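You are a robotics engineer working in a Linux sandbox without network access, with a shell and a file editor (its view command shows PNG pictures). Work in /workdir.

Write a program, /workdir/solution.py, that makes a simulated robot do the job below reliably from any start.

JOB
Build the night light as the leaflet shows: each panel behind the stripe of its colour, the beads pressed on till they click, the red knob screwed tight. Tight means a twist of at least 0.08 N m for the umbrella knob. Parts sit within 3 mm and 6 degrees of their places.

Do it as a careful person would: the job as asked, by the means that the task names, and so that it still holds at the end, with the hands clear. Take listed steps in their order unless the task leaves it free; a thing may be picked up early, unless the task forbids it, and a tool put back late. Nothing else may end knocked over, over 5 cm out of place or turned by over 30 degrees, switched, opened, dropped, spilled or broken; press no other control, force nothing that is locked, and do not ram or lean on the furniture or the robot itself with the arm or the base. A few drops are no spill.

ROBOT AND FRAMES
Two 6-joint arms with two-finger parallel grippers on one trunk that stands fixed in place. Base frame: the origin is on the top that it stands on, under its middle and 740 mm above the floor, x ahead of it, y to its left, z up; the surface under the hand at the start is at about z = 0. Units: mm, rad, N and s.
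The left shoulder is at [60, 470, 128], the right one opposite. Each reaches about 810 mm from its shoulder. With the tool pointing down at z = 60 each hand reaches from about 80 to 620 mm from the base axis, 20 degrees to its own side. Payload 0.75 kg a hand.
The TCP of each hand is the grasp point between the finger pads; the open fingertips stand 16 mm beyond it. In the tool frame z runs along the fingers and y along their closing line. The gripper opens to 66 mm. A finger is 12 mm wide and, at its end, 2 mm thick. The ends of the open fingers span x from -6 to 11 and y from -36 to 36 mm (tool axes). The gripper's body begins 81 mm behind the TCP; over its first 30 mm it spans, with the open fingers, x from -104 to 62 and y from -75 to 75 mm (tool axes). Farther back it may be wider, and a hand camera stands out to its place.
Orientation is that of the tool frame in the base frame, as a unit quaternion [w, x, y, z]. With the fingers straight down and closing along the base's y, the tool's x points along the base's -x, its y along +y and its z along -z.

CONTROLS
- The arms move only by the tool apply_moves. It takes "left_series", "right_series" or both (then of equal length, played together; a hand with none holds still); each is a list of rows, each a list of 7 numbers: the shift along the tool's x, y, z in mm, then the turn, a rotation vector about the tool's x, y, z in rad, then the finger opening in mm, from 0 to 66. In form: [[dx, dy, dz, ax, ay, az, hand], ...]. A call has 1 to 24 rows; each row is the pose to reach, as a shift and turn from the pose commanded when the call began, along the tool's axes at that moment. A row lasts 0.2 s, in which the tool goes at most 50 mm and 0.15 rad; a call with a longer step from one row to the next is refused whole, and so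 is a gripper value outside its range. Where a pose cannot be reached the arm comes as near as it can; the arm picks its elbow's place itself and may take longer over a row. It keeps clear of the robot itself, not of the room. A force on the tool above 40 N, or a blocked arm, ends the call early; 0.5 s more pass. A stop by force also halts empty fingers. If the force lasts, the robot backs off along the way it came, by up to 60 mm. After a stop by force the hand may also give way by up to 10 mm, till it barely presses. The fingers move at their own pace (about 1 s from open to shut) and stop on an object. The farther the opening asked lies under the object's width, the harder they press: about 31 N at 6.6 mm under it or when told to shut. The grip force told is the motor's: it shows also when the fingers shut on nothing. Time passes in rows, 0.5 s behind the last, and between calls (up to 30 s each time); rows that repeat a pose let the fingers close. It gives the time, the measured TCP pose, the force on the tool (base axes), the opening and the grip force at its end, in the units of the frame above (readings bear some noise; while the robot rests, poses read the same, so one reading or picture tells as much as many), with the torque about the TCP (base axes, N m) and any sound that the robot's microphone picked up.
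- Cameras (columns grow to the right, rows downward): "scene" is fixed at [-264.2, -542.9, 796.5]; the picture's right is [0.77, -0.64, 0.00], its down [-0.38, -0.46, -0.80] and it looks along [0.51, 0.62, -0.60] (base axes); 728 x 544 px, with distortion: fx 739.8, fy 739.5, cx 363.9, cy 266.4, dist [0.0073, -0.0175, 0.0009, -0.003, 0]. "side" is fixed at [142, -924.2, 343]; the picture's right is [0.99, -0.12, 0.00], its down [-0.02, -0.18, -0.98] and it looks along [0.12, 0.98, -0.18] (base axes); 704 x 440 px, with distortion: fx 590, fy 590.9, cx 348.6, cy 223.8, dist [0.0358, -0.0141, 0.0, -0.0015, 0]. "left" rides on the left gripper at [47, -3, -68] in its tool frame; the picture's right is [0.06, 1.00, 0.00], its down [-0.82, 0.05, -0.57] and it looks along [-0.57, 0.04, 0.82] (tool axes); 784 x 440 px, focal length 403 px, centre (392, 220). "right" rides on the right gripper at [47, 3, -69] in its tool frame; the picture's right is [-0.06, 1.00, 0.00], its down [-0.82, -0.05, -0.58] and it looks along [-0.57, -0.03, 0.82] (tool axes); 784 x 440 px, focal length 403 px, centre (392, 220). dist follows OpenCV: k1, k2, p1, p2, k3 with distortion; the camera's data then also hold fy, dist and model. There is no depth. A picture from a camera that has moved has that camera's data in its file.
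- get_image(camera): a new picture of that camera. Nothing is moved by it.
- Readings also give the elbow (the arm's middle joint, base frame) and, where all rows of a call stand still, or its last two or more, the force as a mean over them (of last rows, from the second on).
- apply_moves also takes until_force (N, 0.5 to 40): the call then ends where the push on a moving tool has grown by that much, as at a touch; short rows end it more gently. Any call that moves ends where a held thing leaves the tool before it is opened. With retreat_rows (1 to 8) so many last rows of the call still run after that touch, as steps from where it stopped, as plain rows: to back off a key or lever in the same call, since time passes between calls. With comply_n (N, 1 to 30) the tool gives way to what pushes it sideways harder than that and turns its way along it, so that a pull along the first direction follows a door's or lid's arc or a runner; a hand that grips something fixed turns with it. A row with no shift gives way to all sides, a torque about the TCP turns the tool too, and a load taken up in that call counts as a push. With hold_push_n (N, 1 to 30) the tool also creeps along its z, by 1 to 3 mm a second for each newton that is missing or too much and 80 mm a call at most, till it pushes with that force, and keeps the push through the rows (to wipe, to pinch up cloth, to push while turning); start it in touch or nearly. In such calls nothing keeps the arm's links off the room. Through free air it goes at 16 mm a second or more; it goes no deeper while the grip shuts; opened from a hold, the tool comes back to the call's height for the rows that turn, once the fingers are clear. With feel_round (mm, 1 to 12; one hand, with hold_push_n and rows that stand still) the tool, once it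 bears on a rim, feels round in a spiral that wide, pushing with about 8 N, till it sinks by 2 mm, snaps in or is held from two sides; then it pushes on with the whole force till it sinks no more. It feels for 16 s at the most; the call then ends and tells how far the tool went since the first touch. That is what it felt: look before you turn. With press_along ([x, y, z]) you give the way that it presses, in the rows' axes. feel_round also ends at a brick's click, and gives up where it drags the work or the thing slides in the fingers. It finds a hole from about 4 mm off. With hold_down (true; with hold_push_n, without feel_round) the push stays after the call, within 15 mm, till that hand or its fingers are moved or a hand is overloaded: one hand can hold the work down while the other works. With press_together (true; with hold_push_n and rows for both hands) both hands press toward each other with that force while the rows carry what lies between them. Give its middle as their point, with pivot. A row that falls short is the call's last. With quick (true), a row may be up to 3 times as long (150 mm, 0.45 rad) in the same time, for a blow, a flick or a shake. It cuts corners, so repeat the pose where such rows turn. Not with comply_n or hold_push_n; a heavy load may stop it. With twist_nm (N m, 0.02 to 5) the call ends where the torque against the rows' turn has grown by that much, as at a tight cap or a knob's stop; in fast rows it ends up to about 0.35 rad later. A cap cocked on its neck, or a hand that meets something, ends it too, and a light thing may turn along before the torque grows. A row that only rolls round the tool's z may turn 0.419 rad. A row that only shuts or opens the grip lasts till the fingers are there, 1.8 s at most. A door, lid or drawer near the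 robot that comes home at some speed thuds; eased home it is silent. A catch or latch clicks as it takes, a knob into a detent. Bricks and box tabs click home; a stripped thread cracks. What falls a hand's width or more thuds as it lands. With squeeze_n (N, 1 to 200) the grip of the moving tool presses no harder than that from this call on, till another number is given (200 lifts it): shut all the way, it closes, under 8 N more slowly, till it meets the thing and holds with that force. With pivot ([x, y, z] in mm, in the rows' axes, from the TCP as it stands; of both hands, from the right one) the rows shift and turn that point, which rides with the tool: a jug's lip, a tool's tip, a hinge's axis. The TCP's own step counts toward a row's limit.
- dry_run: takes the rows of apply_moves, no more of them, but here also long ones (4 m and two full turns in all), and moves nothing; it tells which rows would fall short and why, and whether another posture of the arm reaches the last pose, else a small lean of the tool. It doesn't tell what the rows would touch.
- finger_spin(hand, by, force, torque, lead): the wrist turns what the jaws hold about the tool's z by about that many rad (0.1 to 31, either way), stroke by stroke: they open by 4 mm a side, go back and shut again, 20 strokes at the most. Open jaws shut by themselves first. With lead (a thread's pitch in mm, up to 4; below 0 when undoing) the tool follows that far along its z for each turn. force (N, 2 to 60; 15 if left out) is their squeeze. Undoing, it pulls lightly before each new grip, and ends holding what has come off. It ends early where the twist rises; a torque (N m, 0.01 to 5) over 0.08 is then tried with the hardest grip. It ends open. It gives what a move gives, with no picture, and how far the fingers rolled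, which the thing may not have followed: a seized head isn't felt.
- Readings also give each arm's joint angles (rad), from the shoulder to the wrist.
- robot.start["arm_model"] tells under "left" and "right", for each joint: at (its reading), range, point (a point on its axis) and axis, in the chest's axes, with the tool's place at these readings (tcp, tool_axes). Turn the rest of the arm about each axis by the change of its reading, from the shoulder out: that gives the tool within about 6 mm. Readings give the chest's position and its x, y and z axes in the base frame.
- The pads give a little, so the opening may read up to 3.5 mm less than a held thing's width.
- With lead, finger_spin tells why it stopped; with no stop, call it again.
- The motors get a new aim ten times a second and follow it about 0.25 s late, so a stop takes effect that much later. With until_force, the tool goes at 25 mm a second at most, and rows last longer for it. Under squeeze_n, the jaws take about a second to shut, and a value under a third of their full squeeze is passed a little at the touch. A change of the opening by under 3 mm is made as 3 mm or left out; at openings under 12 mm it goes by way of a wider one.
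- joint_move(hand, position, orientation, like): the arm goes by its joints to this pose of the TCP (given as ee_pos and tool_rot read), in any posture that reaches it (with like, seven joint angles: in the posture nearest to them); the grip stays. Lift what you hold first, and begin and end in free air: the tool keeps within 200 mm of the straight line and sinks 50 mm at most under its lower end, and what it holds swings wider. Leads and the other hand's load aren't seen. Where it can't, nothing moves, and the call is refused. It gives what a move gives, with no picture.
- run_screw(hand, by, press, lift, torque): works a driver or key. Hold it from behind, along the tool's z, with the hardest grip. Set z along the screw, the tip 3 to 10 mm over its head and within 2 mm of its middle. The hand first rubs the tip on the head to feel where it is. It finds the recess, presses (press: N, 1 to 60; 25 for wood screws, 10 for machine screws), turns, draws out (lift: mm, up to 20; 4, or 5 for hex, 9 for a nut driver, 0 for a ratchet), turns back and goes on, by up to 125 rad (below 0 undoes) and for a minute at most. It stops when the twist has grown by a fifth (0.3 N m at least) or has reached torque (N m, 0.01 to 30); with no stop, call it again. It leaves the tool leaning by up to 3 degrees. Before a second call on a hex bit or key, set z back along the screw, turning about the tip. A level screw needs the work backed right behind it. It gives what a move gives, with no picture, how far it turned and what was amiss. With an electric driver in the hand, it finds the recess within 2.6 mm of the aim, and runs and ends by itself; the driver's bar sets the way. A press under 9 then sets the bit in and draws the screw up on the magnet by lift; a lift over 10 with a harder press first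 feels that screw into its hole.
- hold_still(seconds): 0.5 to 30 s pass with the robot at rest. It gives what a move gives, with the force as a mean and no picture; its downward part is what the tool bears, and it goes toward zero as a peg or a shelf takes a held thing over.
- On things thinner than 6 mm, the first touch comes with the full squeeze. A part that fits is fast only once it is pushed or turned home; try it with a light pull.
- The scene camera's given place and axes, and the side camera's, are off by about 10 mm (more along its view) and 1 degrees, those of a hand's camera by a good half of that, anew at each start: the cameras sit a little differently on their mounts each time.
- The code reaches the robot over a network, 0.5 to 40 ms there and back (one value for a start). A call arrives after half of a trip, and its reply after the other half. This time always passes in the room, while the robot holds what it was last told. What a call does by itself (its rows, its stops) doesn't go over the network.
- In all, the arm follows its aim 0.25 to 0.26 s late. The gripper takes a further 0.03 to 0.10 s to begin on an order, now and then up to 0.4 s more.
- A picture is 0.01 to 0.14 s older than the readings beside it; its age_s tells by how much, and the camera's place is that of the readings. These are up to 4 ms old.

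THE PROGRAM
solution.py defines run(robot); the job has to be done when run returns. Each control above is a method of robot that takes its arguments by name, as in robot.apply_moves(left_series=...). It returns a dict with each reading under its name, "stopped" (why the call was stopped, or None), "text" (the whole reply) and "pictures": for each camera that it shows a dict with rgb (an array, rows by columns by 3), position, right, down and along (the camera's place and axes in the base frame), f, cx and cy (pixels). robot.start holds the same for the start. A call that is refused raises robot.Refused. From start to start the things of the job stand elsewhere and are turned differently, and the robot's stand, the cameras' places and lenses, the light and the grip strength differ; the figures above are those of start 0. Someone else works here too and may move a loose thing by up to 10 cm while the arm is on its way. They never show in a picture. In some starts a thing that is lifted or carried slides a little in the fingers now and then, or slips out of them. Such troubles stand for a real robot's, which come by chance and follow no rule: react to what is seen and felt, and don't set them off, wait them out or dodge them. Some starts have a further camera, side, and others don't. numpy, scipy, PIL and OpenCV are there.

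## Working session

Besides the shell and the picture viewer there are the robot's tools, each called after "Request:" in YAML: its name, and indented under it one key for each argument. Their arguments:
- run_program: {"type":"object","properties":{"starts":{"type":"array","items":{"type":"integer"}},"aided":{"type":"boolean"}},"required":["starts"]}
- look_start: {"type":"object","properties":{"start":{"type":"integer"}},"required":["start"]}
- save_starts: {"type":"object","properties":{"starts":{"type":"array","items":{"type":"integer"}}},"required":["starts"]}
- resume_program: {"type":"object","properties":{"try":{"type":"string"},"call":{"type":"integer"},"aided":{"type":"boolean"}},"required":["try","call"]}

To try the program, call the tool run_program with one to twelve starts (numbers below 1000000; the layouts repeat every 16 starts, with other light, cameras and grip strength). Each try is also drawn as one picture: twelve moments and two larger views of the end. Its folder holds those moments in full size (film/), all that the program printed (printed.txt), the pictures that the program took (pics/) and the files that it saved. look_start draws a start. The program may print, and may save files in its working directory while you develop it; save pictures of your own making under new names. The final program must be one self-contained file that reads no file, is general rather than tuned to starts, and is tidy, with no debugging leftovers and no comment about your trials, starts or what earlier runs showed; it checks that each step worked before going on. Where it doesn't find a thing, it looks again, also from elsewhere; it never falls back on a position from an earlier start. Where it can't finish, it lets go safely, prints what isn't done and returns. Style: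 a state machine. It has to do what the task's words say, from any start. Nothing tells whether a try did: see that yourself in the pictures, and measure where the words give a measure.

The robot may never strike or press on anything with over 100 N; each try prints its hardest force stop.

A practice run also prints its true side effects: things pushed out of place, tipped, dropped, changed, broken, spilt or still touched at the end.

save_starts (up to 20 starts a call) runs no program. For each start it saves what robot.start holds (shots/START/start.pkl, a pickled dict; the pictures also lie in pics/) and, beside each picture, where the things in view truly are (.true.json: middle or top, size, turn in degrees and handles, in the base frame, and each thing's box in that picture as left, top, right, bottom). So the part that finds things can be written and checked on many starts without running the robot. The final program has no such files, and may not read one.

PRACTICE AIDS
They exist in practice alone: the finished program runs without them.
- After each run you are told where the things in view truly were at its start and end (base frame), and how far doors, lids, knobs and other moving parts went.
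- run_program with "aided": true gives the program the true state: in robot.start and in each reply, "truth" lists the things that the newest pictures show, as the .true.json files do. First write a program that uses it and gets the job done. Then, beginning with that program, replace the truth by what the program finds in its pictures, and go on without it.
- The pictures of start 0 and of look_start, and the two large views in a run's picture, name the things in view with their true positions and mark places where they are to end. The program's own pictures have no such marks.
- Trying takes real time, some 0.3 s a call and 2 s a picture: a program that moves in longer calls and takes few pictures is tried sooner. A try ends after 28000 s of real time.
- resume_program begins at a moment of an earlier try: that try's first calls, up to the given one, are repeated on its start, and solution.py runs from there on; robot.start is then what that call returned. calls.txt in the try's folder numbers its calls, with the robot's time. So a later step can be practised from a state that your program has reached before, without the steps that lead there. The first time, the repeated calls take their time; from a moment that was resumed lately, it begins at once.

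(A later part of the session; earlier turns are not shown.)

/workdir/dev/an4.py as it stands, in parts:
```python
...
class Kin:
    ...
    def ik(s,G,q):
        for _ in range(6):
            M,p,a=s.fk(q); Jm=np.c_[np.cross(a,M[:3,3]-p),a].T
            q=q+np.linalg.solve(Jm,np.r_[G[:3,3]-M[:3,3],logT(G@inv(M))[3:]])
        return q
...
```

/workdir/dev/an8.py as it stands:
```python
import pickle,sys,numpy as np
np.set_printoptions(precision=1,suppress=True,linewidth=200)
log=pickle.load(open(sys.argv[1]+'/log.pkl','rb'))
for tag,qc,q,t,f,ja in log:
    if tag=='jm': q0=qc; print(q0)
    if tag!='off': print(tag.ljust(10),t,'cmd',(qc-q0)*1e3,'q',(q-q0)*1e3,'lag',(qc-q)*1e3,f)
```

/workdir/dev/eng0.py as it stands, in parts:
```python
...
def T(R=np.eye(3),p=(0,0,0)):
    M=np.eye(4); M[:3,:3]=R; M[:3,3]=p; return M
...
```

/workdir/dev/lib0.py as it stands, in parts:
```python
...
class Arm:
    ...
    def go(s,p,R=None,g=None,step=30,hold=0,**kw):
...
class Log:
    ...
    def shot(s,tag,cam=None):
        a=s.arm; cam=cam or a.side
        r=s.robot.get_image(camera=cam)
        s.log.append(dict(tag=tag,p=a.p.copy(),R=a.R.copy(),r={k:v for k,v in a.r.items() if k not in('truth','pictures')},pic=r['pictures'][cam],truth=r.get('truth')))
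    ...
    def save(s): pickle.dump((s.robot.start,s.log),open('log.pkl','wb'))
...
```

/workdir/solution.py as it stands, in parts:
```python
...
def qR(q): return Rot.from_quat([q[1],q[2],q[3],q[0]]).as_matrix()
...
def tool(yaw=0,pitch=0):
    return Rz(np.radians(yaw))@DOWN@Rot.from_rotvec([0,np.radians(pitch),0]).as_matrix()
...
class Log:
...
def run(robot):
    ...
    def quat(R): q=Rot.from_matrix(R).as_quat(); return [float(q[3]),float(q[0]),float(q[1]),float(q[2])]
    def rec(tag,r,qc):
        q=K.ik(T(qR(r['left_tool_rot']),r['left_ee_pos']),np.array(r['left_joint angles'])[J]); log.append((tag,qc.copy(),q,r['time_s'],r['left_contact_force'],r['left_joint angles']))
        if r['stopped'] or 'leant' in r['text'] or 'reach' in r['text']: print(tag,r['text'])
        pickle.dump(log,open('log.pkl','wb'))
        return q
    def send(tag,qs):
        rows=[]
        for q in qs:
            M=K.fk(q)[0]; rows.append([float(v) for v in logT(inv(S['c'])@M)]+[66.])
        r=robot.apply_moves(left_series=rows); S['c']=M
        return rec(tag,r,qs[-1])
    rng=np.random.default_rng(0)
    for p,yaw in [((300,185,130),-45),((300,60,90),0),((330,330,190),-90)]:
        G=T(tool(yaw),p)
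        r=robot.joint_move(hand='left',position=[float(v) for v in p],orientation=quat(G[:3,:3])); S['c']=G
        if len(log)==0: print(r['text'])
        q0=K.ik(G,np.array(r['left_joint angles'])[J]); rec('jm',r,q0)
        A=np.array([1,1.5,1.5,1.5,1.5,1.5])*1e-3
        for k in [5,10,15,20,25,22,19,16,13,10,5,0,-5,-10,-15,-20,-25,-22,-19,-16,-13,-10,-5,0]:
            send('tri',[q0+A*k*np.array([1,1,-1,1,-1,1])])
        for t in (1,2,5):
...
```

```bash
cd /workdir; python3 dev/an8.py runs/005_start1
```

```text
[0.9 0.1 1.8 0.  1.3 0.1]
jm         1.4 cmd [0. 0. 0. 0. 0. 0.] q [-1.2  4.   0.4  1.1  6.3  6.1] lag [ 1.2 -4.  -0.4 -1.1 -6.3 -6.1] [-0.7, 0.1, 2.3]
tri        2.1 cmd [ 5.   7.5 -7.5  7.5 -7.5  7.5] q [ 0.4  8.9  1.   4.8 -5.5  4.7] lag [ 4.6 -1.4 -8.5  2.7 -2.   2.8] [-0.3, 1.9, 2.0]
tri        2.9 cmd [ 10.  15. -15.  15. -15.  15.] q [ 10.4  17.9   1.    5.8 -12.9  12.5] lag [ -0.4  -2.9 -16.    9.2  -2.1   2.5] [-2.7, 4.2, 0.4]
tri        3.6 cmd [ 15.   22.5 -22.5  22.5 -22.5  22.5] q [ 11.9  28.3  -9.1  18.9 -19.7  22.4] lag [  3.1  -5.8 -13.4   3.6  -2.8   0.1] [-2.6, 4.5, -0.7]
tri        4.3 cmd [ 20.  30. -30.  30. -30.  30.] q [ 14.5  33.  -10.7  29.1 -30.4  23.3] lag [  5.5  -3.  -19.3   0.9   0.4   6.7] [-3.5, 3.5, 0.1]
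tri        5.0 cmd [ 25.   37.5 -37.5  37.5 -37.5  37.5] q [ 24.3  41.1 -19.1  28.8 -34.9  40.2] lag [  0.7  -3.6 -18.4   8.7  -2.6  -2.7] [-2.3, 3.9, 0.4]
tri        5.7 cmd [ 22.  33. -33.  33. -33.  33.] q [ 25.1  41.1 -18.7  27.8 -37.1  41.4] lag [ -3.1  -8.1 -14.3   5.2   4.1  -8.4] [-1.4, 0.8, 0.8]
tri        6.5 cmd [ 19.   28.5 -28.5  28.5 -28.5  28.5] q [ 18.   42.8 -20.6  30.8 -35.7  24.3] lag [  1.  -14.3  -7.9  -2.3   7.2   4.2] [1.6, -2.0, 1.3]
tri        7.2 cmd [ 16.  24. -24.  24. -24.  24.] q [ 17.4  42.6 -20.1  30.1 -28.9  24.1] lag [ -1.4 -18.6  -3.9  -6.1   4.9  -0.1] [1.7, -2.9, 0.5]
tri        7.9 cmd [ 13.   19.5 -19.5  19.5 -19.5  19.5] q [ 14.6  41.6 -14.3  20.8 -28.9  24.3] lag [ -1.6 -22.1  -5.2  -1.3   9.4  -4.8] [3.6, -4.1, -1.5]
tri        8.6 cmd [ 10.  15. -15.  15. -15.  15.] q [ 14.4  41.  -12.1  18.2 -22.3  16. ] lag [ -4.4 -26.   -2.9  -3.2   7.3  -1. ] [4.2, -4.7, -0.9]
tri        9.4 cmd [ 5.   7.5 -7.5  7.5 -7.5  7.5] q [  7.6  35.6  -5.9   7.9 -15.6  10.8] lag [ -2.6 -28.1  -1.6  -0.4   8.1  -3.3] [4.1, -4.7, -1.1]
tri        10.1 cmd [0. 0. 0. 0. 0. 0.] q [  2.7  22.    6.3   5.  -10.5   0.6] lag [ -2.7 -22.   -6.3  -5.   10.5  -0.6] [4.1, -5.7, -0.8]
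tri        10.8 cmd [-5.  -7.5  7.5 -7.5  7.5 -7.5] q [ 1.3 13.9 14.8 -7.1  1.8  0.4] lag [ -6.3 -21.4  -7.3  -0.4   5.7  -7.9] [4.5, -5.0, -0.9]
tri        11.5 cmd [-10. -15.  15. -15.  15. -15.] q [-10.    6.4  21.7  -9.4   7.7 -16.4] lag [ -0.  -21.4  -6.7  -5.6   7.3   1.4] [4.8, -4.7, -0.8]
tri        12.2 cmd [-15.  -22.5  22.5 -22.5  22.5 -22.5] q [-14.   -0.2  28.7 -16.1  12.6 -20.2] lag [ -1.  -22.3  -6.2  -6.4   9.9  -2.3] [3.1, -4.7, -0.5]
tri        13.0 cmd [-20. -30.  30. -30.  30. -30.] q [-16.1 -10.8  38.2 -27.6  18.9 -27.7] lag [ -3.9 -19.2  -8.2  -2.4  11.1  -2.3] [4.5, -5.7, -0.5]
tri        13.7 cmd [-25.  -37.5  37.5 -37.5  37.5 -37.5] q [-20.3 -16.   41.  -37.2  30.2 -30. ] lag [ -4.7 -21.5  -3.5  -0.3   7.3  -7.5] [3.2, -5.6, -1.4]
tri        14.4 cmd [-22. -33.  33. -33.  33. -33.] q [-22.8 -17.3  42.3 -35.6  33.6 -33. ] lag [  0.8 -15.7  -9.3   2.6  -0.6   0. ] [1.1, -0.9, -1.1]
tri        15.1 cmd [-19.  -28.5  28.5 -28.5  28.5 -28.5] q [-19.  -17.5  37.1 -33.3  33.8 -29.3] lag [  0.  -11.   -8.6   4.8  -5.3   0.8] [-2.2, 2.0, -1.1]
tri        15.9 cmd [-16. -24.  24. -24.  24. -24.] q [-15.3 -16.5  33.2 -32.9  32.5 -19.4] lag [-0.7 -7.5 -9.2  8.9 -8.5 -4.6] [-2.2, 4.7, -0.6]
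tri        16.6 cmd [-13.  -19.5  19.5 -19.5  19.5 -19.5] q [-14.4 -15.7  31.2 -18.9  24.7 -20. ] lag [  1.4  -3.8 -11.7  -0.6  -5.2   0.5] [-3.0, 3.7, 0.1]
tri        17.3 cmd [-10. -15.  15. -15.  15. -15.] q [-12.2  -6.8  21.8 -19.8  23.5 -20.1] lag [ 2.2 -8.2 -6.8  4.8 -8.5  5.1] [-2.0, 4.2, -1.1]
tri        18.0 cmd [-5.  -7.5  7.5 -7.5  7.5 -7.5] q [-8.1 -1.1 15.2 -9.2 17.3 -8.4] lag [ 3.1 -6.4 -7.7  1.7 -9.8  0.9] [-2.9, 3.6, -0.6]
tri        18.8 cmd [0. 0. 0. 0. 0. 0.] q [-1.3  7.  11.1 -7.2  7.9 -2.2] lag [  1.3  -7.  -11.1   7.2  -7.9   2.2] [-3.1, 4.3, -0.8]
still      20.3 cmd [0. 0. 0. 0. 0. 0.] q [-1.5  6.5 11.  -6.3  5.8 -2.7] lag [  1.5  -6.5 -11.    6.3  -5.8   2.7] [-1.8, 3.2, 0.0]
still      22.8 cmd [0. 0. 0. 0. 0. 0.] q [-0.7  8.1  7.5 -6.3  7.7 -1.9] lag [ 0.7 -8.1 -7.5  6.3 -7.7  1.9] [-3.2, 2.5, -0.1]
still      28.3 cmd [0. 0. 0. 0. 0. 0.] q [-0.5  8.   6.6 -5.4  6.1 -2. ] lag [ 0.5 -8.  -6.6  5.4 -6.1  2. ] [-1.4, 2.7, -0.8]
dith0.7_6  31.9 cmd [0. 0. 0. 0. 0. 0.] q [ 0.4 19.2 10.6 -1.4 -2.   0.4] lag [ -0.4 -19.2 -10.6   1.4   2.   -0.4] [0.4, 0.5, -1.6]
dith1_8    35.8 cmd [0. 0. 0. 0. 0. 0.] q [ 0.4 19.   3.1  0.4  4.8  1.6] lag [ -0.4 -19.   -3.1  -0.4  -4.8  -1.6] [0.7, -1.6, -1.7]
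dith1_14   41.0 cmd [0. 0. 0. 0. 0. 0.] q [-2.5 16.2 10.9  0.3 -0.3 -7.5] lag [  2.5 -16.2 -10.9  -0.3   0.3   7.5] [1.9, -1.2, -0.8]
dith0.7_6  44.7 cmd [0. 0. 0. 0. 0. 0.] q [ 2.2 19.4  7.   0.5  0.4  1.5] lag [ -2.2 -19.4  -7.   -0.5  -0.4  -1.5] [0.9, -1.9, -0.4]
dith1_8    48.6 cmd [0. 0. 0. 0. 0. 0.] q [-0.2 11.  16.  -1.5 -3.7 -0.2] lag [  0.2 -11.  -16.    1.5   3.7   0.2] [-0.5, -0.2, -0.5]
dith1_14   53.8 cmd [0. 0. 0. 0. 0. 0.] q [-2.8 14.4  8.3 -0.7  2.3 -5.7] lag [  2.8 -14.4  -8.3   0.7  -2.3   5.7] [2.8, -3.7, -0.3]
[1.  0.5 1.4 0.  1.3 1. ]
jm         55.2 cmd [0. 0. 0. 0. 0. 0.] q [ -2.8   0.3  22.9   0.1 -11.5  -6.8] lag [  2.8  -0.3 -22.9  -0.1  11.5   6.8] [-3.4, 6.2, -0.8]
tri        56.1 cmd [ 5.   7.5 -7.5  7.5 -7.5  7.5] q [ 3.6 12.4  7.6  5.9 -9.9  5.9] lag [  1.4  -4.9 -15.1   1.6   2.4   1.6] [-2.9, 3.6, 0.6]
tri        56.8 cmd [ 10.  15. -15.  15. -15.  15.] q [ 4.9 25.5 -7.5 15.2 -7.4 12.6] lag [  5.1 -10.5  -7.5  -0.2  -7.6   2.4] [-4.1, 7.0, 0.2]
tri        57.5 cmd [ 15.   22.5 -22.5  22.5 -22.5  22.5] q [ 12.1  32.6 -16.1  20.5 -14.6  16.3] lag [  2.9 -10.1  -6.4   2.   -7.9   6.2] [-3.3, 5.0, 0.1]
tri        58.2 cmd [ 20.  30. -30.  30. -30.  30.] q [ 18.5  37.3 -20.9  24.6 -21.7  29.4] lag [ 1.5 -7.3 -9.1  5.4 -8.3  0.6] [-3.0, 5.2, 0.3]
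tri        59.0 cmd [ 25.   37.5 -37.5  37.5 -37.5  37.5] q [ 21.1  43.4 -25.9  36.3 -35.   34.4] lag [  3.9  -5.9 -11.6   1.2  -2.5   3.1] [-2.0, 4.4, 0.9]
tri        59.8 cmd [ 22.  33. -33.  33. -33.  33.] q [ 21.7  46.3 -27.   35.3 -35.1  35.3] lag [  0.3 -13.3  -6.   -2.3   2.1  -2.3] [0.8, -0.9, -0.9]
tri        60.5 cmd [ 19.   28.5 -28.5  28.5 -28.5  28.5] q [ 19.8  45.9 -26.   31.5 -32.9  26.5] lag [ -0.8 -17.4  -2.5  -3.    4.4   2. ] [1.6, -3.2, -0.6]
tri        61.2 cmd [ 16.  24. -24.  24. -24.  24.] q [ 17.1  46.8 -23.6  27.5 -29.3  27. ] lag [ -1.1 -22.8  -0.4  -3.5   5.3  -3. ] [2.2, -4.8, -1.2]
tri        61.9 cmd [ 13.   19.5 -19.5  19.5 -19.5  19.5] q [ 14.2  45.  -12.6  22.4 -29.6  17.4] lag [ -1.2 -25.5  -6.9  -2.9  10.1   2.1] [3.2, -5.8, 0.5]
tri        62.7 cmd [ 10.  15. -15.  15. -15.  15.] q [ 13.2  46.6 -11.8  17.2 -23.2  16. ] lag [ -3.2 -31.6  -3.2  -2.2   8.2  -1. ] [3.3, -7.9, -1.1]
tri        63.4 cmd [ 5.   7.5 -7.5  7.5 -7.5  7.5] q [  7.7  40.2  -4.4  10.1 -16.4  14.7] lag [ -2.7 -32.7  -3.1  -2.6   8.9  -7.2] [4.7, -7.4, -1.3]
tri        64.1 cmd [0. 0. 0. 0. 0. 0.] q [  2.9  29.1   7.9   2.2 -12.7   4.3] lag [ -2.9 -29.1  -7.9  -2.2  12.7  -4.3] [4.5, -7.4, -1.5]
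tri        64.8 cmd [-5.  -7.5  7.5 -7.5  7.5 -7.5] q [-3.2 27.6  9.2 -5.9  4.1 -9.5] lag [ -1.8 -35.1  -1.7  -1.6   3.4   2. ] [3.9, -7.2, -1.3]
tri        65.6 cmd [-10. -15.  15. -15.  15. -15.] q [ -5.   20.9  14.6 -12.   11.2 -11.6] lag [ -5.  -35.9   0.4  -3.    3.8  -3.4] [4.0, -6.3, -1.3]
tri        66.3 cmd [-15.  -22.5  22.5 -22.5  22.5 -22.5] q [-11.6  12.2  23.2 -19.3  14.2 -22.2] lag [ -3.4 -34.7  -0.7  -3.2   8.3  -0.3] [3.5, -8.0, -1.3]
tri        67.0 cmd [-20. -30.  30. -30.  30. -30.] q [-18.    2.9  32.7 -25.6  19.7 -24.9] lag [ -2.  -32.9  -2.7  -4.4  10.3  -5.1] [4.3, -7.8, -1.3]
tri        67.7 cmd [-25.  -37.5  37.5 -37.5  37.5 -37.5] q [-26.1  -2.3  35.3 -29.4  34.4 -40.2] lag [  1.1 -35.2   2.2  -8.1   3.1   2.7] [3.3, -6.9, -0.6]
tri        68.5 cmd [-22. -33.  33. -33.  33. -33.] q [-26.4  -2.6  35.3 -29.4  34.6 -40.5] lag [  4.4 -30.4  -2.3  -3.6  -1.6   7.5] [4.1, -6.0, 0.4]
tri        69.2 cmd [-19.  -28.5  28.5 -28.5  28.5 -28.5] q [-20.6  -2.4  30.7 -28.6  34.8 -35. ] lag [  1.6 -26.1  -2.2   0.1  -6.3   6.5] [-0.5, 0.9, -1.0]
tri        69.9 cmd [-16. -24.  24. -24.  24. -24.] q [-20.6  -2.6  30.6 -23.2  31.1 -26.4] lag [  4.6 -21.4  -6.6  -0.8  -7.1   2.4] [-0.9, 1.6, -1.7]
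tri        70.6 cmd [-13.  -19.5  19.5 -19.5  19.5 -19.5] q [-17.   -3.1  28.4 -20.5  26.  -23.5] lag [  4.  -16.4  -8.9   1.   -6.5   4. ] [-1.5, 2.4, -0.5]
tri        71.3 cmd [-10. -15.  15. -15.  15. -15.] q [-10.   -2.9  16.5 -17.9  22.8 -17.3] lag [  0.  -12.1  -1.5   2.9  -7.8   2.3] [-1.9, 1.3, 0.6]
tri        72.1 cmd [-5.  -7.5  7.5 -7.5  7.5 -7.5] q [ -9.6   1.3  14.9  -6.4  17.4 -11.8] lag [ 4.6 -8.8 -7.4 -1.1 -9.9  4.3] [-3.2, 5.1, -0.2]
tri        72.8 cmd [0. 0. 0. 0. 0. 0.] q [-3.4  3.9 14.2 -2.4  1.5 -6.7] lag [  3.4  -3.9 -14.2   2.4  -1.5   6.7] [-1.3, 4.7, 0.1]
still      74.3 cmd [0. 0. 0. 0. 0. 0.] q [-3.   4.9 13.  -2.4  1.8 -6.4] lag [  3.   -4.9 -13.    2.4  -1.8   6.4] [-2.1, 3.2, 0.7]
still      76.8 cmd [0. 0. 0. 0. 0. 0.] q [-3.7  4.4 14.  -1.3 -0.6 -7.4] lag [  3.7  -4.4 -14.    1.3   0.6   7.4] [-0.1, 2.8, 0.8]
still      82.3 cmd [0. 0. 0. 0. 0. 0.] q [-3.3  5.8 12.4 -1.3 -0.4 -6.9] lag [  3.3  -5.8 -12.4   1.3   0.4   6.9] [-1.7, 1.7, 1.1]
dith0.7_6  85.9 cmd [0. 0. 0. 0. 0. 0.] q [ 1.1 12.8  6.8 -0.5  1.  -2.8] lag [ -1.1 -12.8  -6.8   0.5  -1.    2.8] [-2.1, 2.6, 0.3]
dith1_8    89.9 cmd [0. 0. 0. 0. 0. 0.] q [ 3.3 16.6  8.6 -1.7  1.6  3.8] lag [ -3.3 -16.6  -8.6   1.7  -1.6  -3.8] [2.4, -2.5, -0.3]
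dith1_14   95.1 cmd [0. 0. 0. 0. 0. 0.] q [-0.3 24.6  1.9 -1.1  3.  -0. ] lag [  0.3 -24.6  -1.9   1.1  -3.    0. ] [-0.5, 0.3, -1.1]
dith0.7_6  98.7 cmd [0. 0. 0. 0. 0. 0.] q [ 1.  26.2  9.9 -3.2 -3.1 -0.1] lag [ -1.  -26.2  -9.9   3.2   3.1   0.1] [1.9, -4.8, -1.3]
dith1_8    102.6 cmd [0. 0. 0. 0. 0. 0.] q [ 0.2 19.7  9.4  0.6  1.4 -4. ] lag [ -0.2 -19.7  -9.4  -0.6  -1.4   4. ] [-1.2, 1.4, -2.2]
dith1_14   107.8 cmd [0. 0. 0. 0. 0. 0.] q [ 0.7 20.5  9.9 -5.   1.6  0.1] lag [ -0.7 -20.5  -9.9   5.   -1.6  -0.1] [-1.0, 3.3, -1.6]
[ 0.5 -0.2  1.9 -0.   1.4 -1.1]
jm         110.0 cmd [0. 0. 0. 0. 0. 0.] q [ 1.1 17.1  2.6 -2.3 -5.8  4.3] lag [ -1.1 -17.1  -2.6   2.3   5.8  -4.3] [4.4, -3.8, 1.1]
tri        110.8 cmd [ 5.   7.5 -7.5  7.5 -7.5  7.5] q [ 6.4 17.6  2.2 -0.9 -3.3  9.4] lag [ -1.4 -10.1  -9.7   8.4  -4.2  -1.9] [2.6, -0.1, -0.9]
tri        111.5 cmd [ 10.  15. -15.  15. -15.  15.] q [ 6.5 18.1 -2.5 14.9 -9.1 15.5] lag [  3.5  -3.1 -12.5   0.1  -5.9  -0.5] [-3.5, 1.5, -0.8]
tri        112.2 cmd [ 15.   22.5 -22.5  22.5 -22.5  22.5] q [ 15.7  26.3 -10.   16.7 -15.6  24.3] lag [ -0.7  -3.8 -12.5   5.8  -6.9  -1.8] [-3.9, 1.7, -1.2]
tri        113.0 cmd [ 20.  30. -30.  30. -30.  30.] q [ 17.3  33.2 -16.5  27.4 -23.4  24.1] lag [  2.7  -3.2 -13.5   2.6  -6.6   5.9] [-2.2, 1.4, 0.1]
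tri        113.8 cmd [ 25.   37.5 -37.5  37.5 -37.5  37.5] q [ 28.5  39.2 -19.   29.5 -34.9  43.2] lag [ -3.5  -1.7 -18.5   8.   -2.6  -5.7] [-3.4, 2.6, -1.2]
tri        114.5 cmd [ 22.  33. -33.  33. -33.  33.] q [ 24.3  41.1 -19.7  29.5 -36.   39. ] lag [ -2.3  -8.1 -13.3   3.5   3.   -6. ] [0.4, -0.9, 0.0]
tri        115.2 cmd [ 19.   28.5 -28.5  28.5 -28.5  28.5] q [ 18.5  40.4 -19.6  29.7 -35.1  24.7] lag [  0.5 -11.9  -8.9  -1.2   6.6   3.8] [1.8, -1.5, 0.0]
tri        116.0 cmd [ 16.  24. -24.  24. -24.  24.] q [ 19.   40.1 -15.4  23.5 -32.5  26.2] lag [ -3.  -16.1  -8.6   0.5   8.5  -2.2] [4.7, -2.0, -0.3]
tri        116.7 cmd [ 13.   19.5 -19.5  19.5 -19.5  19.5] q [ 13.7  34.6 -11.3  22.9 -29.1  21.1] lag [ -0.7 -15.1  -8.2  -3.4   9.6  -1.6] [3.3, -2.4, 1.4]
tri        117.4 cmd [ 10.  15. -15.  15. -15.  15.] q [ 11.   34.1  -9.8  16.9 -17.2  22.3] lag [ -1.  -19.1  -5.2  -1.9   2.2  -7.3] [2.7, -2.3, -1.6]
tri        118.1 cmd [ 5.   7.5 -7.5  7.5 -7.5  7.5] q [ 1.1 29.2 -8.  12.4 -6.9  1.9] lag [  3.9 -21.7   0.5  -4.9  -0.6   5.6] [3.9, -2.2, -0.6]
tri        118.8 cmd [0. 0. 0. 0. 0. 0.] q [-0.2 19.1 -2.4 -1.6  1.7  2.9] lag [  0.2 -19.1   2.4   1.6  -1.7  -2.9] [4.1, -1.8, 0.3]
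tri        119.6 cmd [-5.  -7.5  7.5 -7.5  7.5 -7.5] q [-2.1 11.7  5.7 -6.1  7.9 -6.8] lag [ -2.9 -19.2   1.8  -1.4  -0.4  -0.7] [5.3, -3.0, 0.6]
tri        120.3 cmd [-10. -15.  15. -15.  15. -15.] q [ -8.5  -0.8  18.3 -11.4  10.3 -12.4] lag [ -1.5 -14.2  -3.3  -3.6   4.7  -2.6] [4.7, -3.4, 0.0]
tri        121.0 cmd [-15.  -22.5  22.5 -22.5  22.5 -22.5] q [-13.3  -5.3  22.2 -18.6  19.1 -19.1] lag [ -1.7 -17.2   0.3  -3.9   3.4  -3.4] [4.1, -2.2, -0.4]
tri        121.8 cmd [-20. -30.  30. -30.  30. -30.] q [-20.8 -11.2  26.8 -24.8  30.8 -31.5] lag [  0.8 -18.8   3.2  -5.2  -0.8   1.5] [4.1, -2.4, 0.0]
tri        122.5 cmd [-25.  -37.5  37.5 -37.5  37.5 -37.5] q [-26.7 -17.1  34.8 -31.5  34.8 -36.5] lag [  1.7 -20.4   2.7  -6.    2.7  -1. ] [4.9, -1.9, 0.5]
tri        123.2 cmd [-22. -33.  33. -33.  33. -33.] q [-27.  -18.7  36.1 -31.5  35.2 -35.4] lag [  5.  -14.3  -3.1  -1.5  -2.2   2.4] [0.3, 0.4, -0.3]
tri        123.9 cmd [-19.  -28.5  28.5 -28.5  28.5 -28.5] q [-24.2 -18.6  36.6 -28.2  31.7 -33. ] lag [ 5.2 -9.9 -8.1 -0.3 -3.2  4.5] [0.3, -0.8, 0.4]
tri        124.6 cmd [-16. -24.  24. -24.  24. -24.] q [-17.4 -18.7  35.5 -26.5  29.2 -26.4] lag [  1.4  -5.3 -11.5   2.5  -5.2   2.4] [-2.2, 2.3, -1.3]
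tri        125.4 cmd [-13.  -19.5  19.5 -19.5  19.5 -19.5] q [-17.2 -15.6  32.1 -20.6  25.1 -20. ] lag [  4.2  -3.9 -12.6   1.1  -5.6   0.5] [-4.2, 2.9, -1.5]
tri        126.1 cmd [-10. -15.  15. -15.  15. -15.] q [-12.9 -13.6  28.2 -16.6  22.  -16.2] lag [  2.9  -1.4 -13.2   1.6  -7.    1.2] [-3.4, 1.8, -2.2]
tri        126.8 cmd [-5.  -7.5  7.5 -7.5  7.5 -7.5] q [ -3.5  -3.7  19.8 -12.5  15.7  -7.3] lag [ -1.5  -3.8 -12.3   5.   -8.2  -0.2] [-4.2, 1.6, -1.7]
tri        127.6 cmd [0. 0. 0. 0. 0. 0.] q [ 4.5  3.7 10.6 -2.7  8.   5. ] lag [ -4.5  -3.7 -10.6   2.7  -8.   -5. ] [-3.5, 1.8, -0.9]
still      129.2 cmd [0. 0. 0. 0. 0. 0.] q [ 4.8  5.2  8.6 -2.7  8.3  8. ] lag [-4.8 -5.2 -8.6  2.7 -8.3 -8. ] [-2.1, 1.0, -0.3]
still      131.7 cmd [0. 0. 0. 0. 0. 0.] q [ 4.   3.4 10.1 -1.5  4.9  7.1] lag [ -4.   -3.4 -10.1   1.5  -4.9  -7.1] [-0.9, 0.6, -0.4]
still      137.2 cmd [0. 0. 0. 0. 0. 0.] q [ 5.7  4.2  8.3 -3.5  5.3  6.2] lag [-5.7 -4.2 -8.3  3.5 -5.3 -6.2] [-0.9, 0.8, -0.3]
dith0.7_6  140.8 cmd [0. 0. 0. 0. 0. 0.] q [ 1.5  8.6  6.8 -1.6  3.  -1.1] lag [-1.5 -8.6 -6.8  1.6 -3.   1.1] [0.8, -0.3, 0.4]
dith1_8    144.9 cmd [0. 0. 0. 0. 0. 0.] q [ 0.5  9.   7.1 -4.2  3.6 -1.7] lag [-0.5 -9.  -7.1  4.2 -3.6  1.7] [-2.1, 0.8, -0.7]
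dith1_14   150.2 cmd [0. 0. 0. 0. 0. 0.] q [ 2.  13.2  6.9 -0.9  2.8 -0.7] lag [ -2.  -13.2  -6.9   0.9  -2.8   0.7] [0.8, -1.1, -0.1]
dith0.7_6  153.8 cmd [0. 0. 0. 0. 0. 0.] q [ 1.5 14.2  6.1 -2.2  0.  -1. ] lag [ -1.5 -14.2  -6.1   2.2  -0.    1. ] [0.5, 0.4, -1.9]
dith1_8    157.7 cmd [0. 0. 0. 0. 0. 0.] q [ 1.  14.3  6.6 -2.9  1.2 -1.3] lag [ -1.  -14.3  -6.6   2.9  -1.2   1.3] [1.5, -0.4, 0.0]
dith1_14   162.9 cmd [0. 0. 0. 0. 0. 0.] q [-0.2  8.6  9.5 -3.6 -0.3 -2.5] lag [ 0.2 -8.6 -9.5  3.6  0.3  2.5] [-1.8, 1.4, -2.6]
```

```bash
cd /workdir; python3 - <<'E'
s=open('solution.py').read()
i=s.index("    for p,yaw in")
s=s[:i]+'''    for p,yaw in [((300,185,130),-45)]:
        G=T(tool(yaw),p)
        r=robot.joint_move(hand='left',position=[float(v) for v in p],orientation=quat(G[:3,:3])); S['c']=G
        q0=K.ik(G,np.array(r['left_joint angles'])[J]); rec('jm',r,q0)
        A=np.array([1,1.5,1.5,1.5,1.5,1.5])*1e-3*np.array([1,1,-1,1,-1,1])
        for k in range(1,25): send('fine',[q0+A*k])
        for rep in range(6):
            a=24-rep*8
            send('ramp',[q0+A*(a-k) for k in range(1,9)])
        for rep in range(6):
            send('same',[q0+A*(-24)])
        for rep in range(6):
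            a=-24+rep*8
            send('ramp2',[q0+A*(a+k/2) for k in range(1,17)])
    pickle.dump(log,open('log.pkl','wb'))
'''
s=s.replace("q=K.ik(T(qR(r['left_tool_rot']),r['left_ee_pos']),np.array(r['left_joint angles'])[J]);","q=np.array(r['left_joint angles'])[J];")
open('solution.py','w').write(s)
E
```

```text
(no output)
```

Request:
run_program:
  starts: [1,4]

```text
start 1: the program ran to its end; ended at 58 s after 43 calls; force stops 0; side effects: none; picture: runs/006_start1/film.png
truly, at the start (base frame, mm): battery light middle [105.0, 133.0, 21.0], turned 27.0 degrees; corner post middle [222.0, 315.0, 64.0], turned -90.0 degrees; corner post middle [274.0, 315.0, 64.0], turned -90.0 degrees; corner post middle [326.0, 315.0, 64.0], turned -90.0 degrees; corner post middle [378.0, 315.0, 64.0], turned -90.0 degrees; side panel middle [321.0, 410.0, 48.0], turned -90.0 degrees; side panel middle [237.0, 410.0, 48.0], turned -90.0 degrees; side panel middle [363.0, 410.0, 48.0], turned -90.0 degrees; side panel middle [279.0, 410.0, 48.0], turned -90.0 degrees; roof plate middle [386.0, -17.0, 15.0], turned 90.0 degrees; cap bead middle [178.0, 250.0, 9.0], turned 36.0 degrees; cap bead middle [182.0, 87.0, 9.0], turned -100.0 degrees; cap bead middle [165.0, 202.0, 9.0], turned 27.0 degrees; umbrella knob middle [161.0, -38.0, 18.0], turned -102.0 degrees; paint case middle [310.0, -445.0, 26.0], turned -90.0 degrees; leaflet middle [619.0, -465.0, 133.0], turned -90.0 degrees
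truly, at the end (base frame, mm): battery light middle [105.0, 133.0, 21.0], turned 27.0 degrees; corner post middle [222.0, 315.0, 64.0], turned -90.0 degrees; corner post middle [274.0, 315.0, 64.0], turned -90.0 degrees; corner post middle [326.0, 315.0, 64.0], turned -90.0 degrees; corner post middle [378.0, 315.0, 64.0], turned -90.0 degrees; side panel middle [321.0, 410.0, 48.0], turned -90.0 degrees; side panel middle [237.0, 410.0, 48.0], turned -90.0 degrees; side panel middle [363.0, 410.0, 48.0], turned -90.0 degrees; side panel middle [279.0, 410.0, 48.0], turned -90.0 degrees; roof plate middle [386.0, -17.0, 15.0], turned 90.0 degrees; cap bead middle [178.0, 250.0, 9.0], turned 36.0 degrees; cap bead middle [182.0, 87.0, 9.0], turned -100.0 degrees; cap bead middle [165.0, 202.0, 9.0], turned 27.0 degrees; umbrella knob middle [161.0, -38.0, 18.0], turned -102.0 degrees; night light base middle [300.0, 185.0, 9.0], turned -90.0 degrees; paint case middle [310.0, -445.0, 26.0], turned -90.0 degrees

start 4: the program ran to its end; ended at 58 s after 43 calls; force stops 0; side effects: none; picture: runs/006_start4/film.png
truly, at the start (base frame, mm): battery light middle [107.0, 82.0, 21.0], turned -42.0 degrees; corner post middle [222.0, 315.0, 64.0], turned -90.0 degrees; corner post middle [274.0, 315.0, 64.0], turned -90.0 degrees; corner post middle [326.0, 315.0, 64.0], turned -90.0 degrees; corner post middle [378.0, 315.0, 64.0], turned -90.0 degrees; side panel middle [321.0, 410.0, 48.0], turned -90.0 degrees; side panel middle [237.0, 410.0, 48.0], turned -90.0 degrees; side panel middle [363.0, 410.0, 48.0], turned -90.0 degrees; side panel middle [279.0, 410.0, 48.0], turned -90.0 degrees; roof plate middle [355.0, -53.0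, 15.0], turned -103.0 degrees; cap bead middle [162.0, 251.0, 9.0], turned -113.0 degrees; cap bead middle [152.0, 144.0, 9.0], turned 88.0 degrees; cap bead middle [293.0, 78.0, 9.0], turned -87.0 degrees; cap bead middle [177.0, 61.0, 9.0], turned -84.0 degrees; umbrella knob middle [208.0, 6.0, 18.0], turned -100.0 degrees; paint case middle [310.0, -445.0, 26.0], turned -90.0 degrees
truly, at the end (base frame, mm): battery light middle [107.0, 82.0, 21.0], turned -42.0 degrees; corner post middle [222.0, 315.0, 64.0], turned -90.0 degrees; corner post middle [274.0, 315.0, 64.0], turned -90.0 degrees; corner post middle [326.0, 315.0, 64.0], turned -90.0 degrees; corner post middle [378.0, 315.0, 64.0], turned -90.0 degrees; side panel middle [321.0, 410.0, 48.0], turned -90.0 degrees; side panel middle [237.0, 410.0, 48.0], turned -90.0 degrees; side panel middle [363.0, 410.0, 48.0], turned -90.0 degrees; side panel middle [279.0, 410.0, 48.0], turned -90.0 degrees; roof plate middle [355.0, -53.0, 15.0], turned -103.0 degrees; cap bead middle [162.0, 251.0, 9.0], turned -113.0 degrees; cap bead middle [152.0, 144.0, 9.0], turned 88.0 degrees; cap bead middle [293.0, 78.0, 9.0], turned -87.0 degrees; cap bead middle [177.0, 61.0, 9.0], turned -84.0 degrees; umbrella knob middle [208.0, 6.0, 18.0], turned -100.0 degrees; night light base middle [300.0, 185.0, 9.0], turned -90.0 degrees
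```

```bash
cd /workdir; python3 dev/an8.py runs/006_start1 | cut -c1-170 | sed 's/cmd.*] q/q/'; python3 dev/an8.py runs/006_start4 | sed 's/cmd.*lag/lag/'
```

```text
[0.9 0.1 1.8 0.  1.3 0.1]
jm         1.4 q [-1.9  3.6  0.7 -0.   5.4  6.2] lag [ 1.9 -3.6 -0.7  0.  -5.4 -6.2] [-0.7, 0.1, 2.3]
fine       2.1 q [-1.9  6.6  0.7 -0.   5.4  4.2] lag [ 2.9 -5.1 -2.2  1.5 -6.9 -2.7] [-0.6, 2.1, 1.6]
fine       3.0 q [ 0.1 12.6  0.7  2.   3.4  4.2] lag [ 1.9 -9.6 -3.7  1.  -6.4 -1.2] [-0.7, 1.4, 1.6]
fine       3.8 q [ 0.1 12.6  0.7  3.   3.4  4.2] lag [ 2.9 -8.1 -5.2  1.5 -7.9  0.3] [-0.2, 0.4, 0.8]
fine       4.5 q [ 0.1 13.6  0.7  3.   2.4  4.2] lag [ 3.9 -7.6 -6.7  3.  -8.4  1.8] [-1.9, 2.1, 0.2]
fine       5.2 q [  0.1  13.6   0.7   5.  -10.6   4.2] lag [ 4.9 -6.1 -8.2  2.5  3.1  3.3] [0.5, -0.3, 0.6]
fine       5.9 q [  3.1  13.6   0.7   5.  -10.6   4.2] lag [ 2.9 -4.6 -9.7  4.   1.6  4.8] [-0.4, 1.4, -0.4]
fine       6.7 q [  5.1  15.6   0.7   5.  -11.6   6.2] lag [  1.9  -5.1 -11.2   5.5   1.1   4.3] [-2.3, 3.0, 0.6]
fine       7.4 q [  7.1  19.6   0.7   5.  -11.6   9.2] lag [  0.9  -7.6 -12.7   7.   -0.4   2.8] [-2.6, 3.8, 0.5]
fine       8.1 q [  7.1  19.6   0.7   7.  -11.6  16.2] lag [  1.9  -6.1 -14.2   6.5  -1.9  -2.7] [-2.7, 4.2, 0.4]
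fine       8.8 q [  9.1  20.6  -3.3  10.  -11.6  16.2] lag [  0.9  -5.6 -11.7   5.   -3.4  -1.2] [-2.8, 4.3, -1.2]
fine       9.5 q [  9.1  22.6  -6.3  14.  -11.6  16.2] lag [  1.9  -6.1 -10.2   2.5  -4.9   0.3] [-2.6, 3.4, -0.3]
fine       10.2 q [ 10.1  24.6  -8.3  14.  -13.6  16.2] lag [ 1.9 -6.6 -9.7  4.  -4.4  1.8] [-1.4, 2.0, 0.1]
fine       11.0 q [ 10.1  26.6  -8.3  16.  -18.6  16.2] lag [  2.9  -7.1 -11.2   3.5  -0.9   3.3] [-0.1, 1.7, 0.4]
fine       11.7 q [ 12.1  26.6  -8.3  16.  -20.6  18.2] lag [  1.9  -5.6 -12.7   5.   -0.4   2.8] [-0.9, 0.4, 1.5]
fine       12.4 q [ 14.1  26.6  -8.3  16.  -20.6  20.2] lag [  0.9  -4.1 -14.2   6.5  -1.9   2.3] [-1.5, 3.7, -0.1]
fine       13.1 q [ 14.1  27.6 -10.3  19.  -20.6  27.2] lag [  1.9  -3.6 -13.7   5.   -3.4  -3.2] [-2.6, 4.7, -0.4]
fine       13.8 q [ 14.1  33.6 -16.3  19.  -20.6  28.2] lag [ 2.9 -8.1 -9.2  6.5 -4.9 -2.7] [-2.6, 4.0, -0.9]
fine       14.6 q [ 16.1  33.6 -16.3  21.  -20.6  28.2] lag [  1.9  -6.6 -10.7   6.   -6.4  -1.2] [-1.8, 3.8, 0.3]
fine       15.3 q [ 16.1  34.6 -18.3  23.  -24.6  28.2] lag [  2.9  -6.1 -10.2   5.5  -3.9   0.3] [-2.6, 2.4, -0.4]
fine       16.0 q [ 17.1  34.6 -18.3  23.  -25.6  28.2] lag [  2.9  -4.6 -11.7   7.   -4.4   1.8] [-2.8, 3.4, -0.6]
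fine       16.7 q [ 21.1  36.6 -20.3  23.  -27.6  32.2] lag [ -0.1  -5.1 -11.2   8.5  -3.9  -0.7] [-2.4, 4.3, 0.0]
fine       17.4 q [ 21.1  38.6 -22.3  33.  -27.6  32.2] lag [  0.9  -5.6 -10.7   0.   -5.4   0.8] [-3.3, 4.0, -0.9]
fine       18.2 q [ 21.1  43.6 -25.3  33.  -27.6  32.2] lag [ 1.9 -9.1 -9.2  1.5 -6.9  2.3] [-3.8, 4.0, -0.9]
fine       18.9 q [ 21.1  43.6 -27.3  33.  -31.6  34.2] lag [ 2.9 -7.6 -8.7  3.  -4.4  1.8] [-1.5, 2.2, 0.8]
ramp       21.0 q [ 16.1  43.6 -18.3  30.  -29.6  23.2] lag [ -0.1 -19.6  -5.7  -6.    5.6   0.8] [2.9, -4.2, -0.2]
ramp       23.1 q [  9.1  33.6  -6.3  16.  -13.6  11.2] lag [ -1.1 -21.6  -5.7  -4.    1.6   0.8] [4.2, -4.6, -2.2]
ramp       25.3 q [ 0.1 22.6  3.7 -0.  -6.6 -0.8] lag [ -0.1 -22.6  -3.7   0.    6.6   0.8] [4.7, -5.4, -1.2]
ramp       27.4 q [ -6.9  12.6  12.7  -3.    9.4 -14.8] lag [ -1.1 -24.6  -0.7  -9.    2.6   2.8] [3.8, -4.1, 0.1]
ramp       29.6 q [-15.9  -1.4  28.7 -24.   23.4 -21.8] lag [ -0.1 -22.6  -4.7   0.    0.6  -2.2] [2.4, -2.5, -0.8]
ramp       31.7 q [-20.9 -12.4  33.7 -30.   37.4 -33.8] lag [ -3.1 -23.6   2.3  -6.   -1.4  -2.2] [1.7, -2.0, -1.0]
same       32.4 q [-20.9 -12.4  33.7 -30.   37.4 -33.8] lag [ -3.1 -23.6   2.3  -6.   -1.4  -2.2] [2.3, -2.7, 0.0]
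same       33.1 q [-20.9 -12.4  35.7 -30.   37.4 -33.8] lag [ -3.1 -23.6   0.3  -6.   -1.4  -2.2] [1.2, -2.6, -1.4]
same       33.9 q [-20.9 -12.4  35.7 -30.   37.4 -33.8] lag [ -3.1 -23.6   0.3  -6.   -1.4  -2.2] [1.2, -2.6, -1.7]
same       34.6 q [-20.9 -12.4  35.7 -30.   37.4 -33.8] lag [ -3.1 -23.6   0.3  -6.   -1.4  -2.2] [2.2, -3.6, -1.2]
same       35.3 q [-20.9 -12.4  35.7 -30.   37.4 -33.8] lag [ -3.1 -23.6   0.3  -6.   -1.4  -2.2] [2.6, -1.1, -2.0]
same       36.0 q [-20.9 -13.4  35.7 -30.   37.4 -33.8] lag [ -3.1 -22.6   0.3  -6.   -1.4  -2.2] [1.2, -1.9, -1.5]
ramp2      39.8 q [-17.9 -13.4  35.7 -26.   28.4 -23.8] lag [  1.9 -10.6 -11.7   2.   -4.4  -0.2] [-0.7, 2.0, -0.4]
ramp2      43.5 q [-11.9  -6.4  24.7 -17.   16.4 -12.8] lag [  3.9  -5.6 -12.7   5.   -4.4   0.8] [-3.5, 3.8, -0.3]
ramp2      47.2 q [-3.9  8.6  9.7 -5.   3.4  1.2] lag [ 3.9 -8.6 -9.7  5.  -3.4 -1.2] [-3.2, 4.3, -2.0]
ramp2      50.9 q [  7.1  17.6   0.7  12.  -11.6   9.2] lag [  0.9  -5.6 -12.7   0.   -0.4   2.8] [-1.0, 1.1, 0.5]
ramp2      54.6 q [ 16.1  26.6 -10.3  19.  -20.6  28.2] lag [ -0.1  -2.6 -13.7   5.   -3.4  -4.2] [-2.6, 3.2, 0.1]
ramp2      58.4 q [ 21.1  38.6 -22.3  33.  -36.6  35.2] lag [  2.9  -2.6 -13.7   3.    0.6   0.8] [-0.9, 0.7, 1.1]
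[0.9 0.1 1.8 0.  1.3 0.1]
jm         1.7 lag [ 2.1 -1.8 -2.5 -2.  -2.5  4.8] [0.2, -0.1, 1.8]
fine       2.4 lag [ 3.1 -2.3 -4.  -0.5 -2.   4.3] [-0.6, 0.5, 1.7]
fine       3.1 lag [ 4.1 -3.8 -5.5  1.  -3.5  3.8] [-0.5, 2.1, 1.0]
fine       3.8 lag [ 1.1 -8.3 -7.   2.5 -5.   2.3] [-2.3, 3.6, 0.5]
fine       4.5 lag [ 2.1 -6.8 -8.5  1.  -4.5  3.8] [-1.8, 2.9, 1.1]
fine       5.2 lag [  2.1  -6.3 -10.    2.5  -6.    5.3] [-2.8, 4.4, 0.1]
fine       6.0 lag [ 3.1 -4.8 -9.5  4.  -7.5  4.8] [-2.3, 3.4, -1.0]
fine       6.7 lag [  2.1  -3.3 -11.    3.5   0.   -2.7] [-2.6, 3.8, -0.4]
fine       7.4 lag [  3.1  -3.8 -12.5   5.   -1.5  -1.2] [-3.7, 3.6, -0.6]
fine       8.1 lag [  4.1  -6.3 -12.    4.5  -3.    0.3] [-2.8, 4.5, -1.3]
fine       8.8 lag [  3.1  -5.8 -11.5   5.   -4.5   1.8] [-2.7, 4.2, -0.3]
fine       9.6 lag [  1.1  -8.3 -10.    6.5  -6.    2.3] [-4.0, 4.2, -1.0]
fine       10.3 lag [  2.1  -6.8 -11.5   1.   -0.5   1.8] [-1.2, 1.6, 0.0]
fine       11.0 lag [  3.1  -5.3 -13.    0.5  -2.    3.3] [-3.1, 4.0, -0.6]
fine       11.7 lag [  4.1  -3.8 -12.5   2.   -2.5   0.8] [-2.2, 3.8, -0.3]
fine       12.4 lag [  5.1  -4.3 -14.    3.5  -4.    2.3] [-3.3, 5.1, -1.6]
fine       13.1 lag [ 2.1 -7.8 -8.5  5.  -5.5  0.8] [-3.4, 4.2, -1.3]
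fine       13.8 lag [ 3.1 -9.3 -9.   6.5 -7.   2.3] [-3.4, 4.6, 0.4]
fine       14.6 lag [ 2.1 -7.8 -8.5 -1.  -1.5  5.8] [-0.8, 0.8, 0.8]
fine       15.3 lag [  3.1  -6.3 -10.    0.5   1.    7.3] [-0.9, 2.0, 0.2]
fine       16.1 lag [  3.1  -6.8 -11.5   2.   -0.5   8.8] [-2.0, 4.0, -0.6]
fine       16.8 lag [  4.1  -5.3 -13.    0.5  -2.    4.3] [-2.5, 3.1, 1.0]
fine       17.5 lag [  5.1  -7.8 -10.5   2.   -3.5   4.8] [-3.2, 5.2, -0.8]
fine       18.2 lag [  4.1  -7.3 -11.    3.5  -5.    4.3] [-4.1, 4.6, -1.2]
fine       18.9 lag [ 3.1 -7.8 -8.5  5.  -6.5  3.8] [-3.4, 3.8, -0.7]
ramp       21.1 lag [  0.1 -19.8  -1.5  -2.    5.5  -4.2] [3.1, -4.1, 0.1]
ramp       23.2 lag [  3.1 -24.8  -0.5  -2.    5.5   2.8] [5.0, -4.8, -1.4]
ramp       25.3 lag [  0.1 -22.8  -3.5  -3.    3.5   0.8] [4.0, -5.7, 0.0]
ramp       27.4 lag [  1.1 -24.8  -0.5   2.   -0.5  -2.2] [5.7, -4.1, -1.5]
ramp       29.5 lag [  2.1 -22.8  -0.5  -3.    2.5   2.8] [4.4, -4.7, -0.1]
ramp       31.7 lag [ -0.9 -25.8   0.5  -3.    2.5  -2.2] [3.6, -4.7, -0.4]
same       32.4 lag [ -0.9 -25.8   0.5  -3.    2.5  -2.2] [4.6, -4.5, 0.0]
same       33.1 lag [ -0.9 -25.8   0.5  -3.    2.5  -2.2] [3.6, -4.4, -1.3]
same       33.8 lag [ -0.9 -23.8   0.5  -3.    0.5  -2.2] [3.8, -4.3, -0.6]
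same       34.5 lag [ -0.9 -23.8   0.5  -3.    0.5  -2.2] [3.5, -4.3, -0.5]
same       35.2 lag [ -0.9 -23.8  -1.5  -3.    0.5  -2.2] [3.5, -3.7, -0.3]
same       36.0 lag [ -0.9 -23.8  -1.5  -3.    0.5  -2.2] [3.0, -4.2, -1.0]
ramp2      39.7 lag [  3.1 -11.8 -11.5   4.   -4.5  -0.2] [-1.9, 2.6, -1.8]
ramp2      43.4 lag [  4.1  -5.8 -12.5   2.   -2.5   4.8] [-2.2, 3.4, 0.1]
ramp2      47.1 lag [  2.1  -6.8 -10.5   7.   -5.5  -4.2] [-3.0, 4.4, -1.1]
ramp2      50.8 lag [  3.1  -5.8 -14.5   0.   -5.5   5.8] [-3.3, 3.8, -1.8]
ramp2      54.5 lag [  4.1  -5.8 -10.5   3.   -1.5   5.8] [-2.6, 4.9, 0.1]
ramp2      58.3 lag [  1.1  -5.8 -10.5   3.   -1.5  -1.2] [-0.2, 0.7, -0.3]
```

```bash
cd /workdir; cat dev/lib0.py > solution.py; cat >> solution.py <<'E'
def run(robot):
    L=Arm(robot,'left'); G=Log(robot,L)
    L.go([330,200,230],tool(0))
    L.go([330,20,150],tool(-80,-5))
    for g in (66,55,45,35,25,18,12,4,0):
        L.go(L.p,g=g,hold=3); G.shot('gap')
    L.go([300,60,150],tool(0),g=66)
    Rr=Arm(robot,'right'); G2=Log(robot,Rr)
    Rr.go([330,-350,260],tool(90))
    Rr.go([300,-120,150],tool(90,-40))
    G2.shot('side')
    L.go(L.p,g=20,hold=3); G2.shot('side')
    L.go(L.p,tool(-90),hold=3); G2.shot('side')
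    L.go(L.p,g=66,hold=3); G2.shot('side')
    L.go(L.p,g=0,hold=5); G2.shot('side')
    G.log+=G2.log
    G.save()
E
```

```text
(no output)
```

Request:
run_program:
  starts: [0,3]

```text
start 0: the program ran to its end; ended at 37 s after 32 calls; force stops 0; side effects: none; picture: runs/007_start0/film.png
truly, at the start (base frame, mm): battery light middle [147.0, 48.0, 21.0], turned -29.0 degrees; corner post middle [222.0, 315.0, 64.0], turned -90.0 degrees; corner post middle [274.0, 315.0, 64.0], turned -90.0 degrees; corner post middle [326.0, 315.0, 64.0], turned -90.0 degrees; corner post middle [378.0, 315.0, 64.0], turned -90.0 degrees; side panel middle [321.0, 410.0, 48.0], turned -90.0 degrees; side panel middle [237.0, 410.0, 48.0], turned -90.0 degrees; side panel middle [363.0, 410.0, 48.0], turned -90.0 degrees; side panel middle [279.0, 410.0, 48.0], turned -90.0 degrees; roof plate middle [434.0, -50.0, 15.0], turned 43.0 degrees; cap bead middle [99.0, 237.0, 9.0], turned -3.0 degrees; cap bead middle [157.0, 247.0, 9.0], turned -117.0 degrees; cap bead middle [152.0, 171.0, 9.0], turned -55.0 degrees; cap bead middle [269.0, 21.0, 9.0], turned -111.0 degrees; umbrella knob middle [258.0, -86.0, 18.0], turned -98.0 degrees; paint case middle [310.0, -445.0, 26.0], turned -90.0 degrees
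truly, at the end (base frame, mm): battery light middle [147.0, 48.0, 21.0], turned -29.0 degrees; corner post middle [222.0, 315.0, 64.0], turned -90.0 degrees; corner post middle [274.0, 315.0, 64.0], turned -90.0 degrees; corner post middle [326.0, 315.0, 64.0], turned -90.0 degrees; corner post middle [378.0, 315.0, 64.0], turned -90.0 degrees; side panel middle [321.0, 410.0, 48.0], turned -90.0 degrees; side panel middle [237.0, 410.0, 48.0], turned -90.0 degrees; side panel middle [363.0, 410.0, 48.0], turned -90.0 degrees; side panel middle [279.0, 410.0, 48.0], turned -90.0 degrees; roof plate middle [434.0, -50.0, 15.0], turned 43.0 degrees; cap bead middle [99.0, 237.0, 9.0], turned -3.0 degrees; cap bead middle [157.0, 247.0, 9.0], turned -117.0 degrees; cap bead middle [152.0, 171.0, 9.0], turned -55.0 degrees; cap bead middle [269.0, 21.0, 9.0], turned -111.0 degrees; umbrella knob middle [258.0, -86.0, 18.0], turned -98.0 degrees; long divider middle [300.0, -188.0, 14.0], turned 0.0 degrees

start 3: the program ran to its end; ended at 37 s after 32 calls; force stops 0; side effects: none; picture: runs/007_start3/film.png
truly, at the start (base frame, mm): battery light middle [137.0, 156.0, 21.0], turned -86.0 degrees; corner post middle [222.0, 315.0, 64.0], turned -90.0 degrees; corner post middle [274.0, 315.0, 64.0], turned -90.0 degrees; corner post middle [326.0, 315.0, 64.0], turned -90.0 degrees; corner post middle [378.0, 315.0, 64.0], turned -90.0 degrees; side panel middle [321.0, 410.0, 48.0], turned -90.0 degrees; side panel middle [237.0, 410.0, 48.0], turned -90.0 degrees; side panel middle [363.0, 410.0, 48.0], turned -90.0 degrees; side panel middle [279.0, 410.0, 48.0], turned -90.0 degrees; roof plate middle [360.0, -39.0, 15.0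], turned -38.0 degrees; cap bead middle [138.0, 293.0, 9.0], turned 159.0 degrees; cap bead middle [176.0, 253.0, 9.0], turned -82.0 degrees; cap bead middle [183.0, 148.0, 9.0], turned -63.0 degrees; cap bead middle [184.0, 105.0, 9.0], turned -95.0 degrees; umbrella knob middle [223.0, 37.0, 18.0], turned -109.0 degrees; paint case middle [310.0, -445.0, 26.0], turned -90.0 degrees
truly, at the end (base frame, mm): battery light middle [137.0, 156.0, 21.0], turned -86.0 degrees; corner post middle [222.0, 315.0, 64.0], turned -90.0 degrees; corner post middle [274.0, 315.0, 64.0], turned -90.0 degrees; corner post middle [326.0, 315.0, 64.0], turned -90.0 degrees; corner post middle [378.0, 315.0, 64.0], turned -90.0 degrees; side panel middle [321.0, 410.0, 48.0], turned -90.0 degrees; side panel middle [237.0, 410.0, 48.0], turned -90.0 degrees; side panel middle [363.0, 410.0, 48.0], turned -90.0 degrees; side panel middle [279.0, 410.0, 48.0], turned -90.0 degrees; roof plate middle [360.0, -39.0, 15.0], turned -38.0 degrees; cap bead middle [138.0, 293.0, 9.0], turned 159.0 degrees; cap bead middle [176.0, 253.0, 9.0], turned -82.0 degrees; cap bead middle [183.0, 148.0, 9.0], turned -63.0 degrees; cap bead middle [184.0, 105.0, 9.0], turned -95.0 degrees; umbrella knob middle [223.0, 37.0, 18.0], turned -109.0 degrees; long divider middle [300.0, -188.0, 14.0], turned 0.0 degrees
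```

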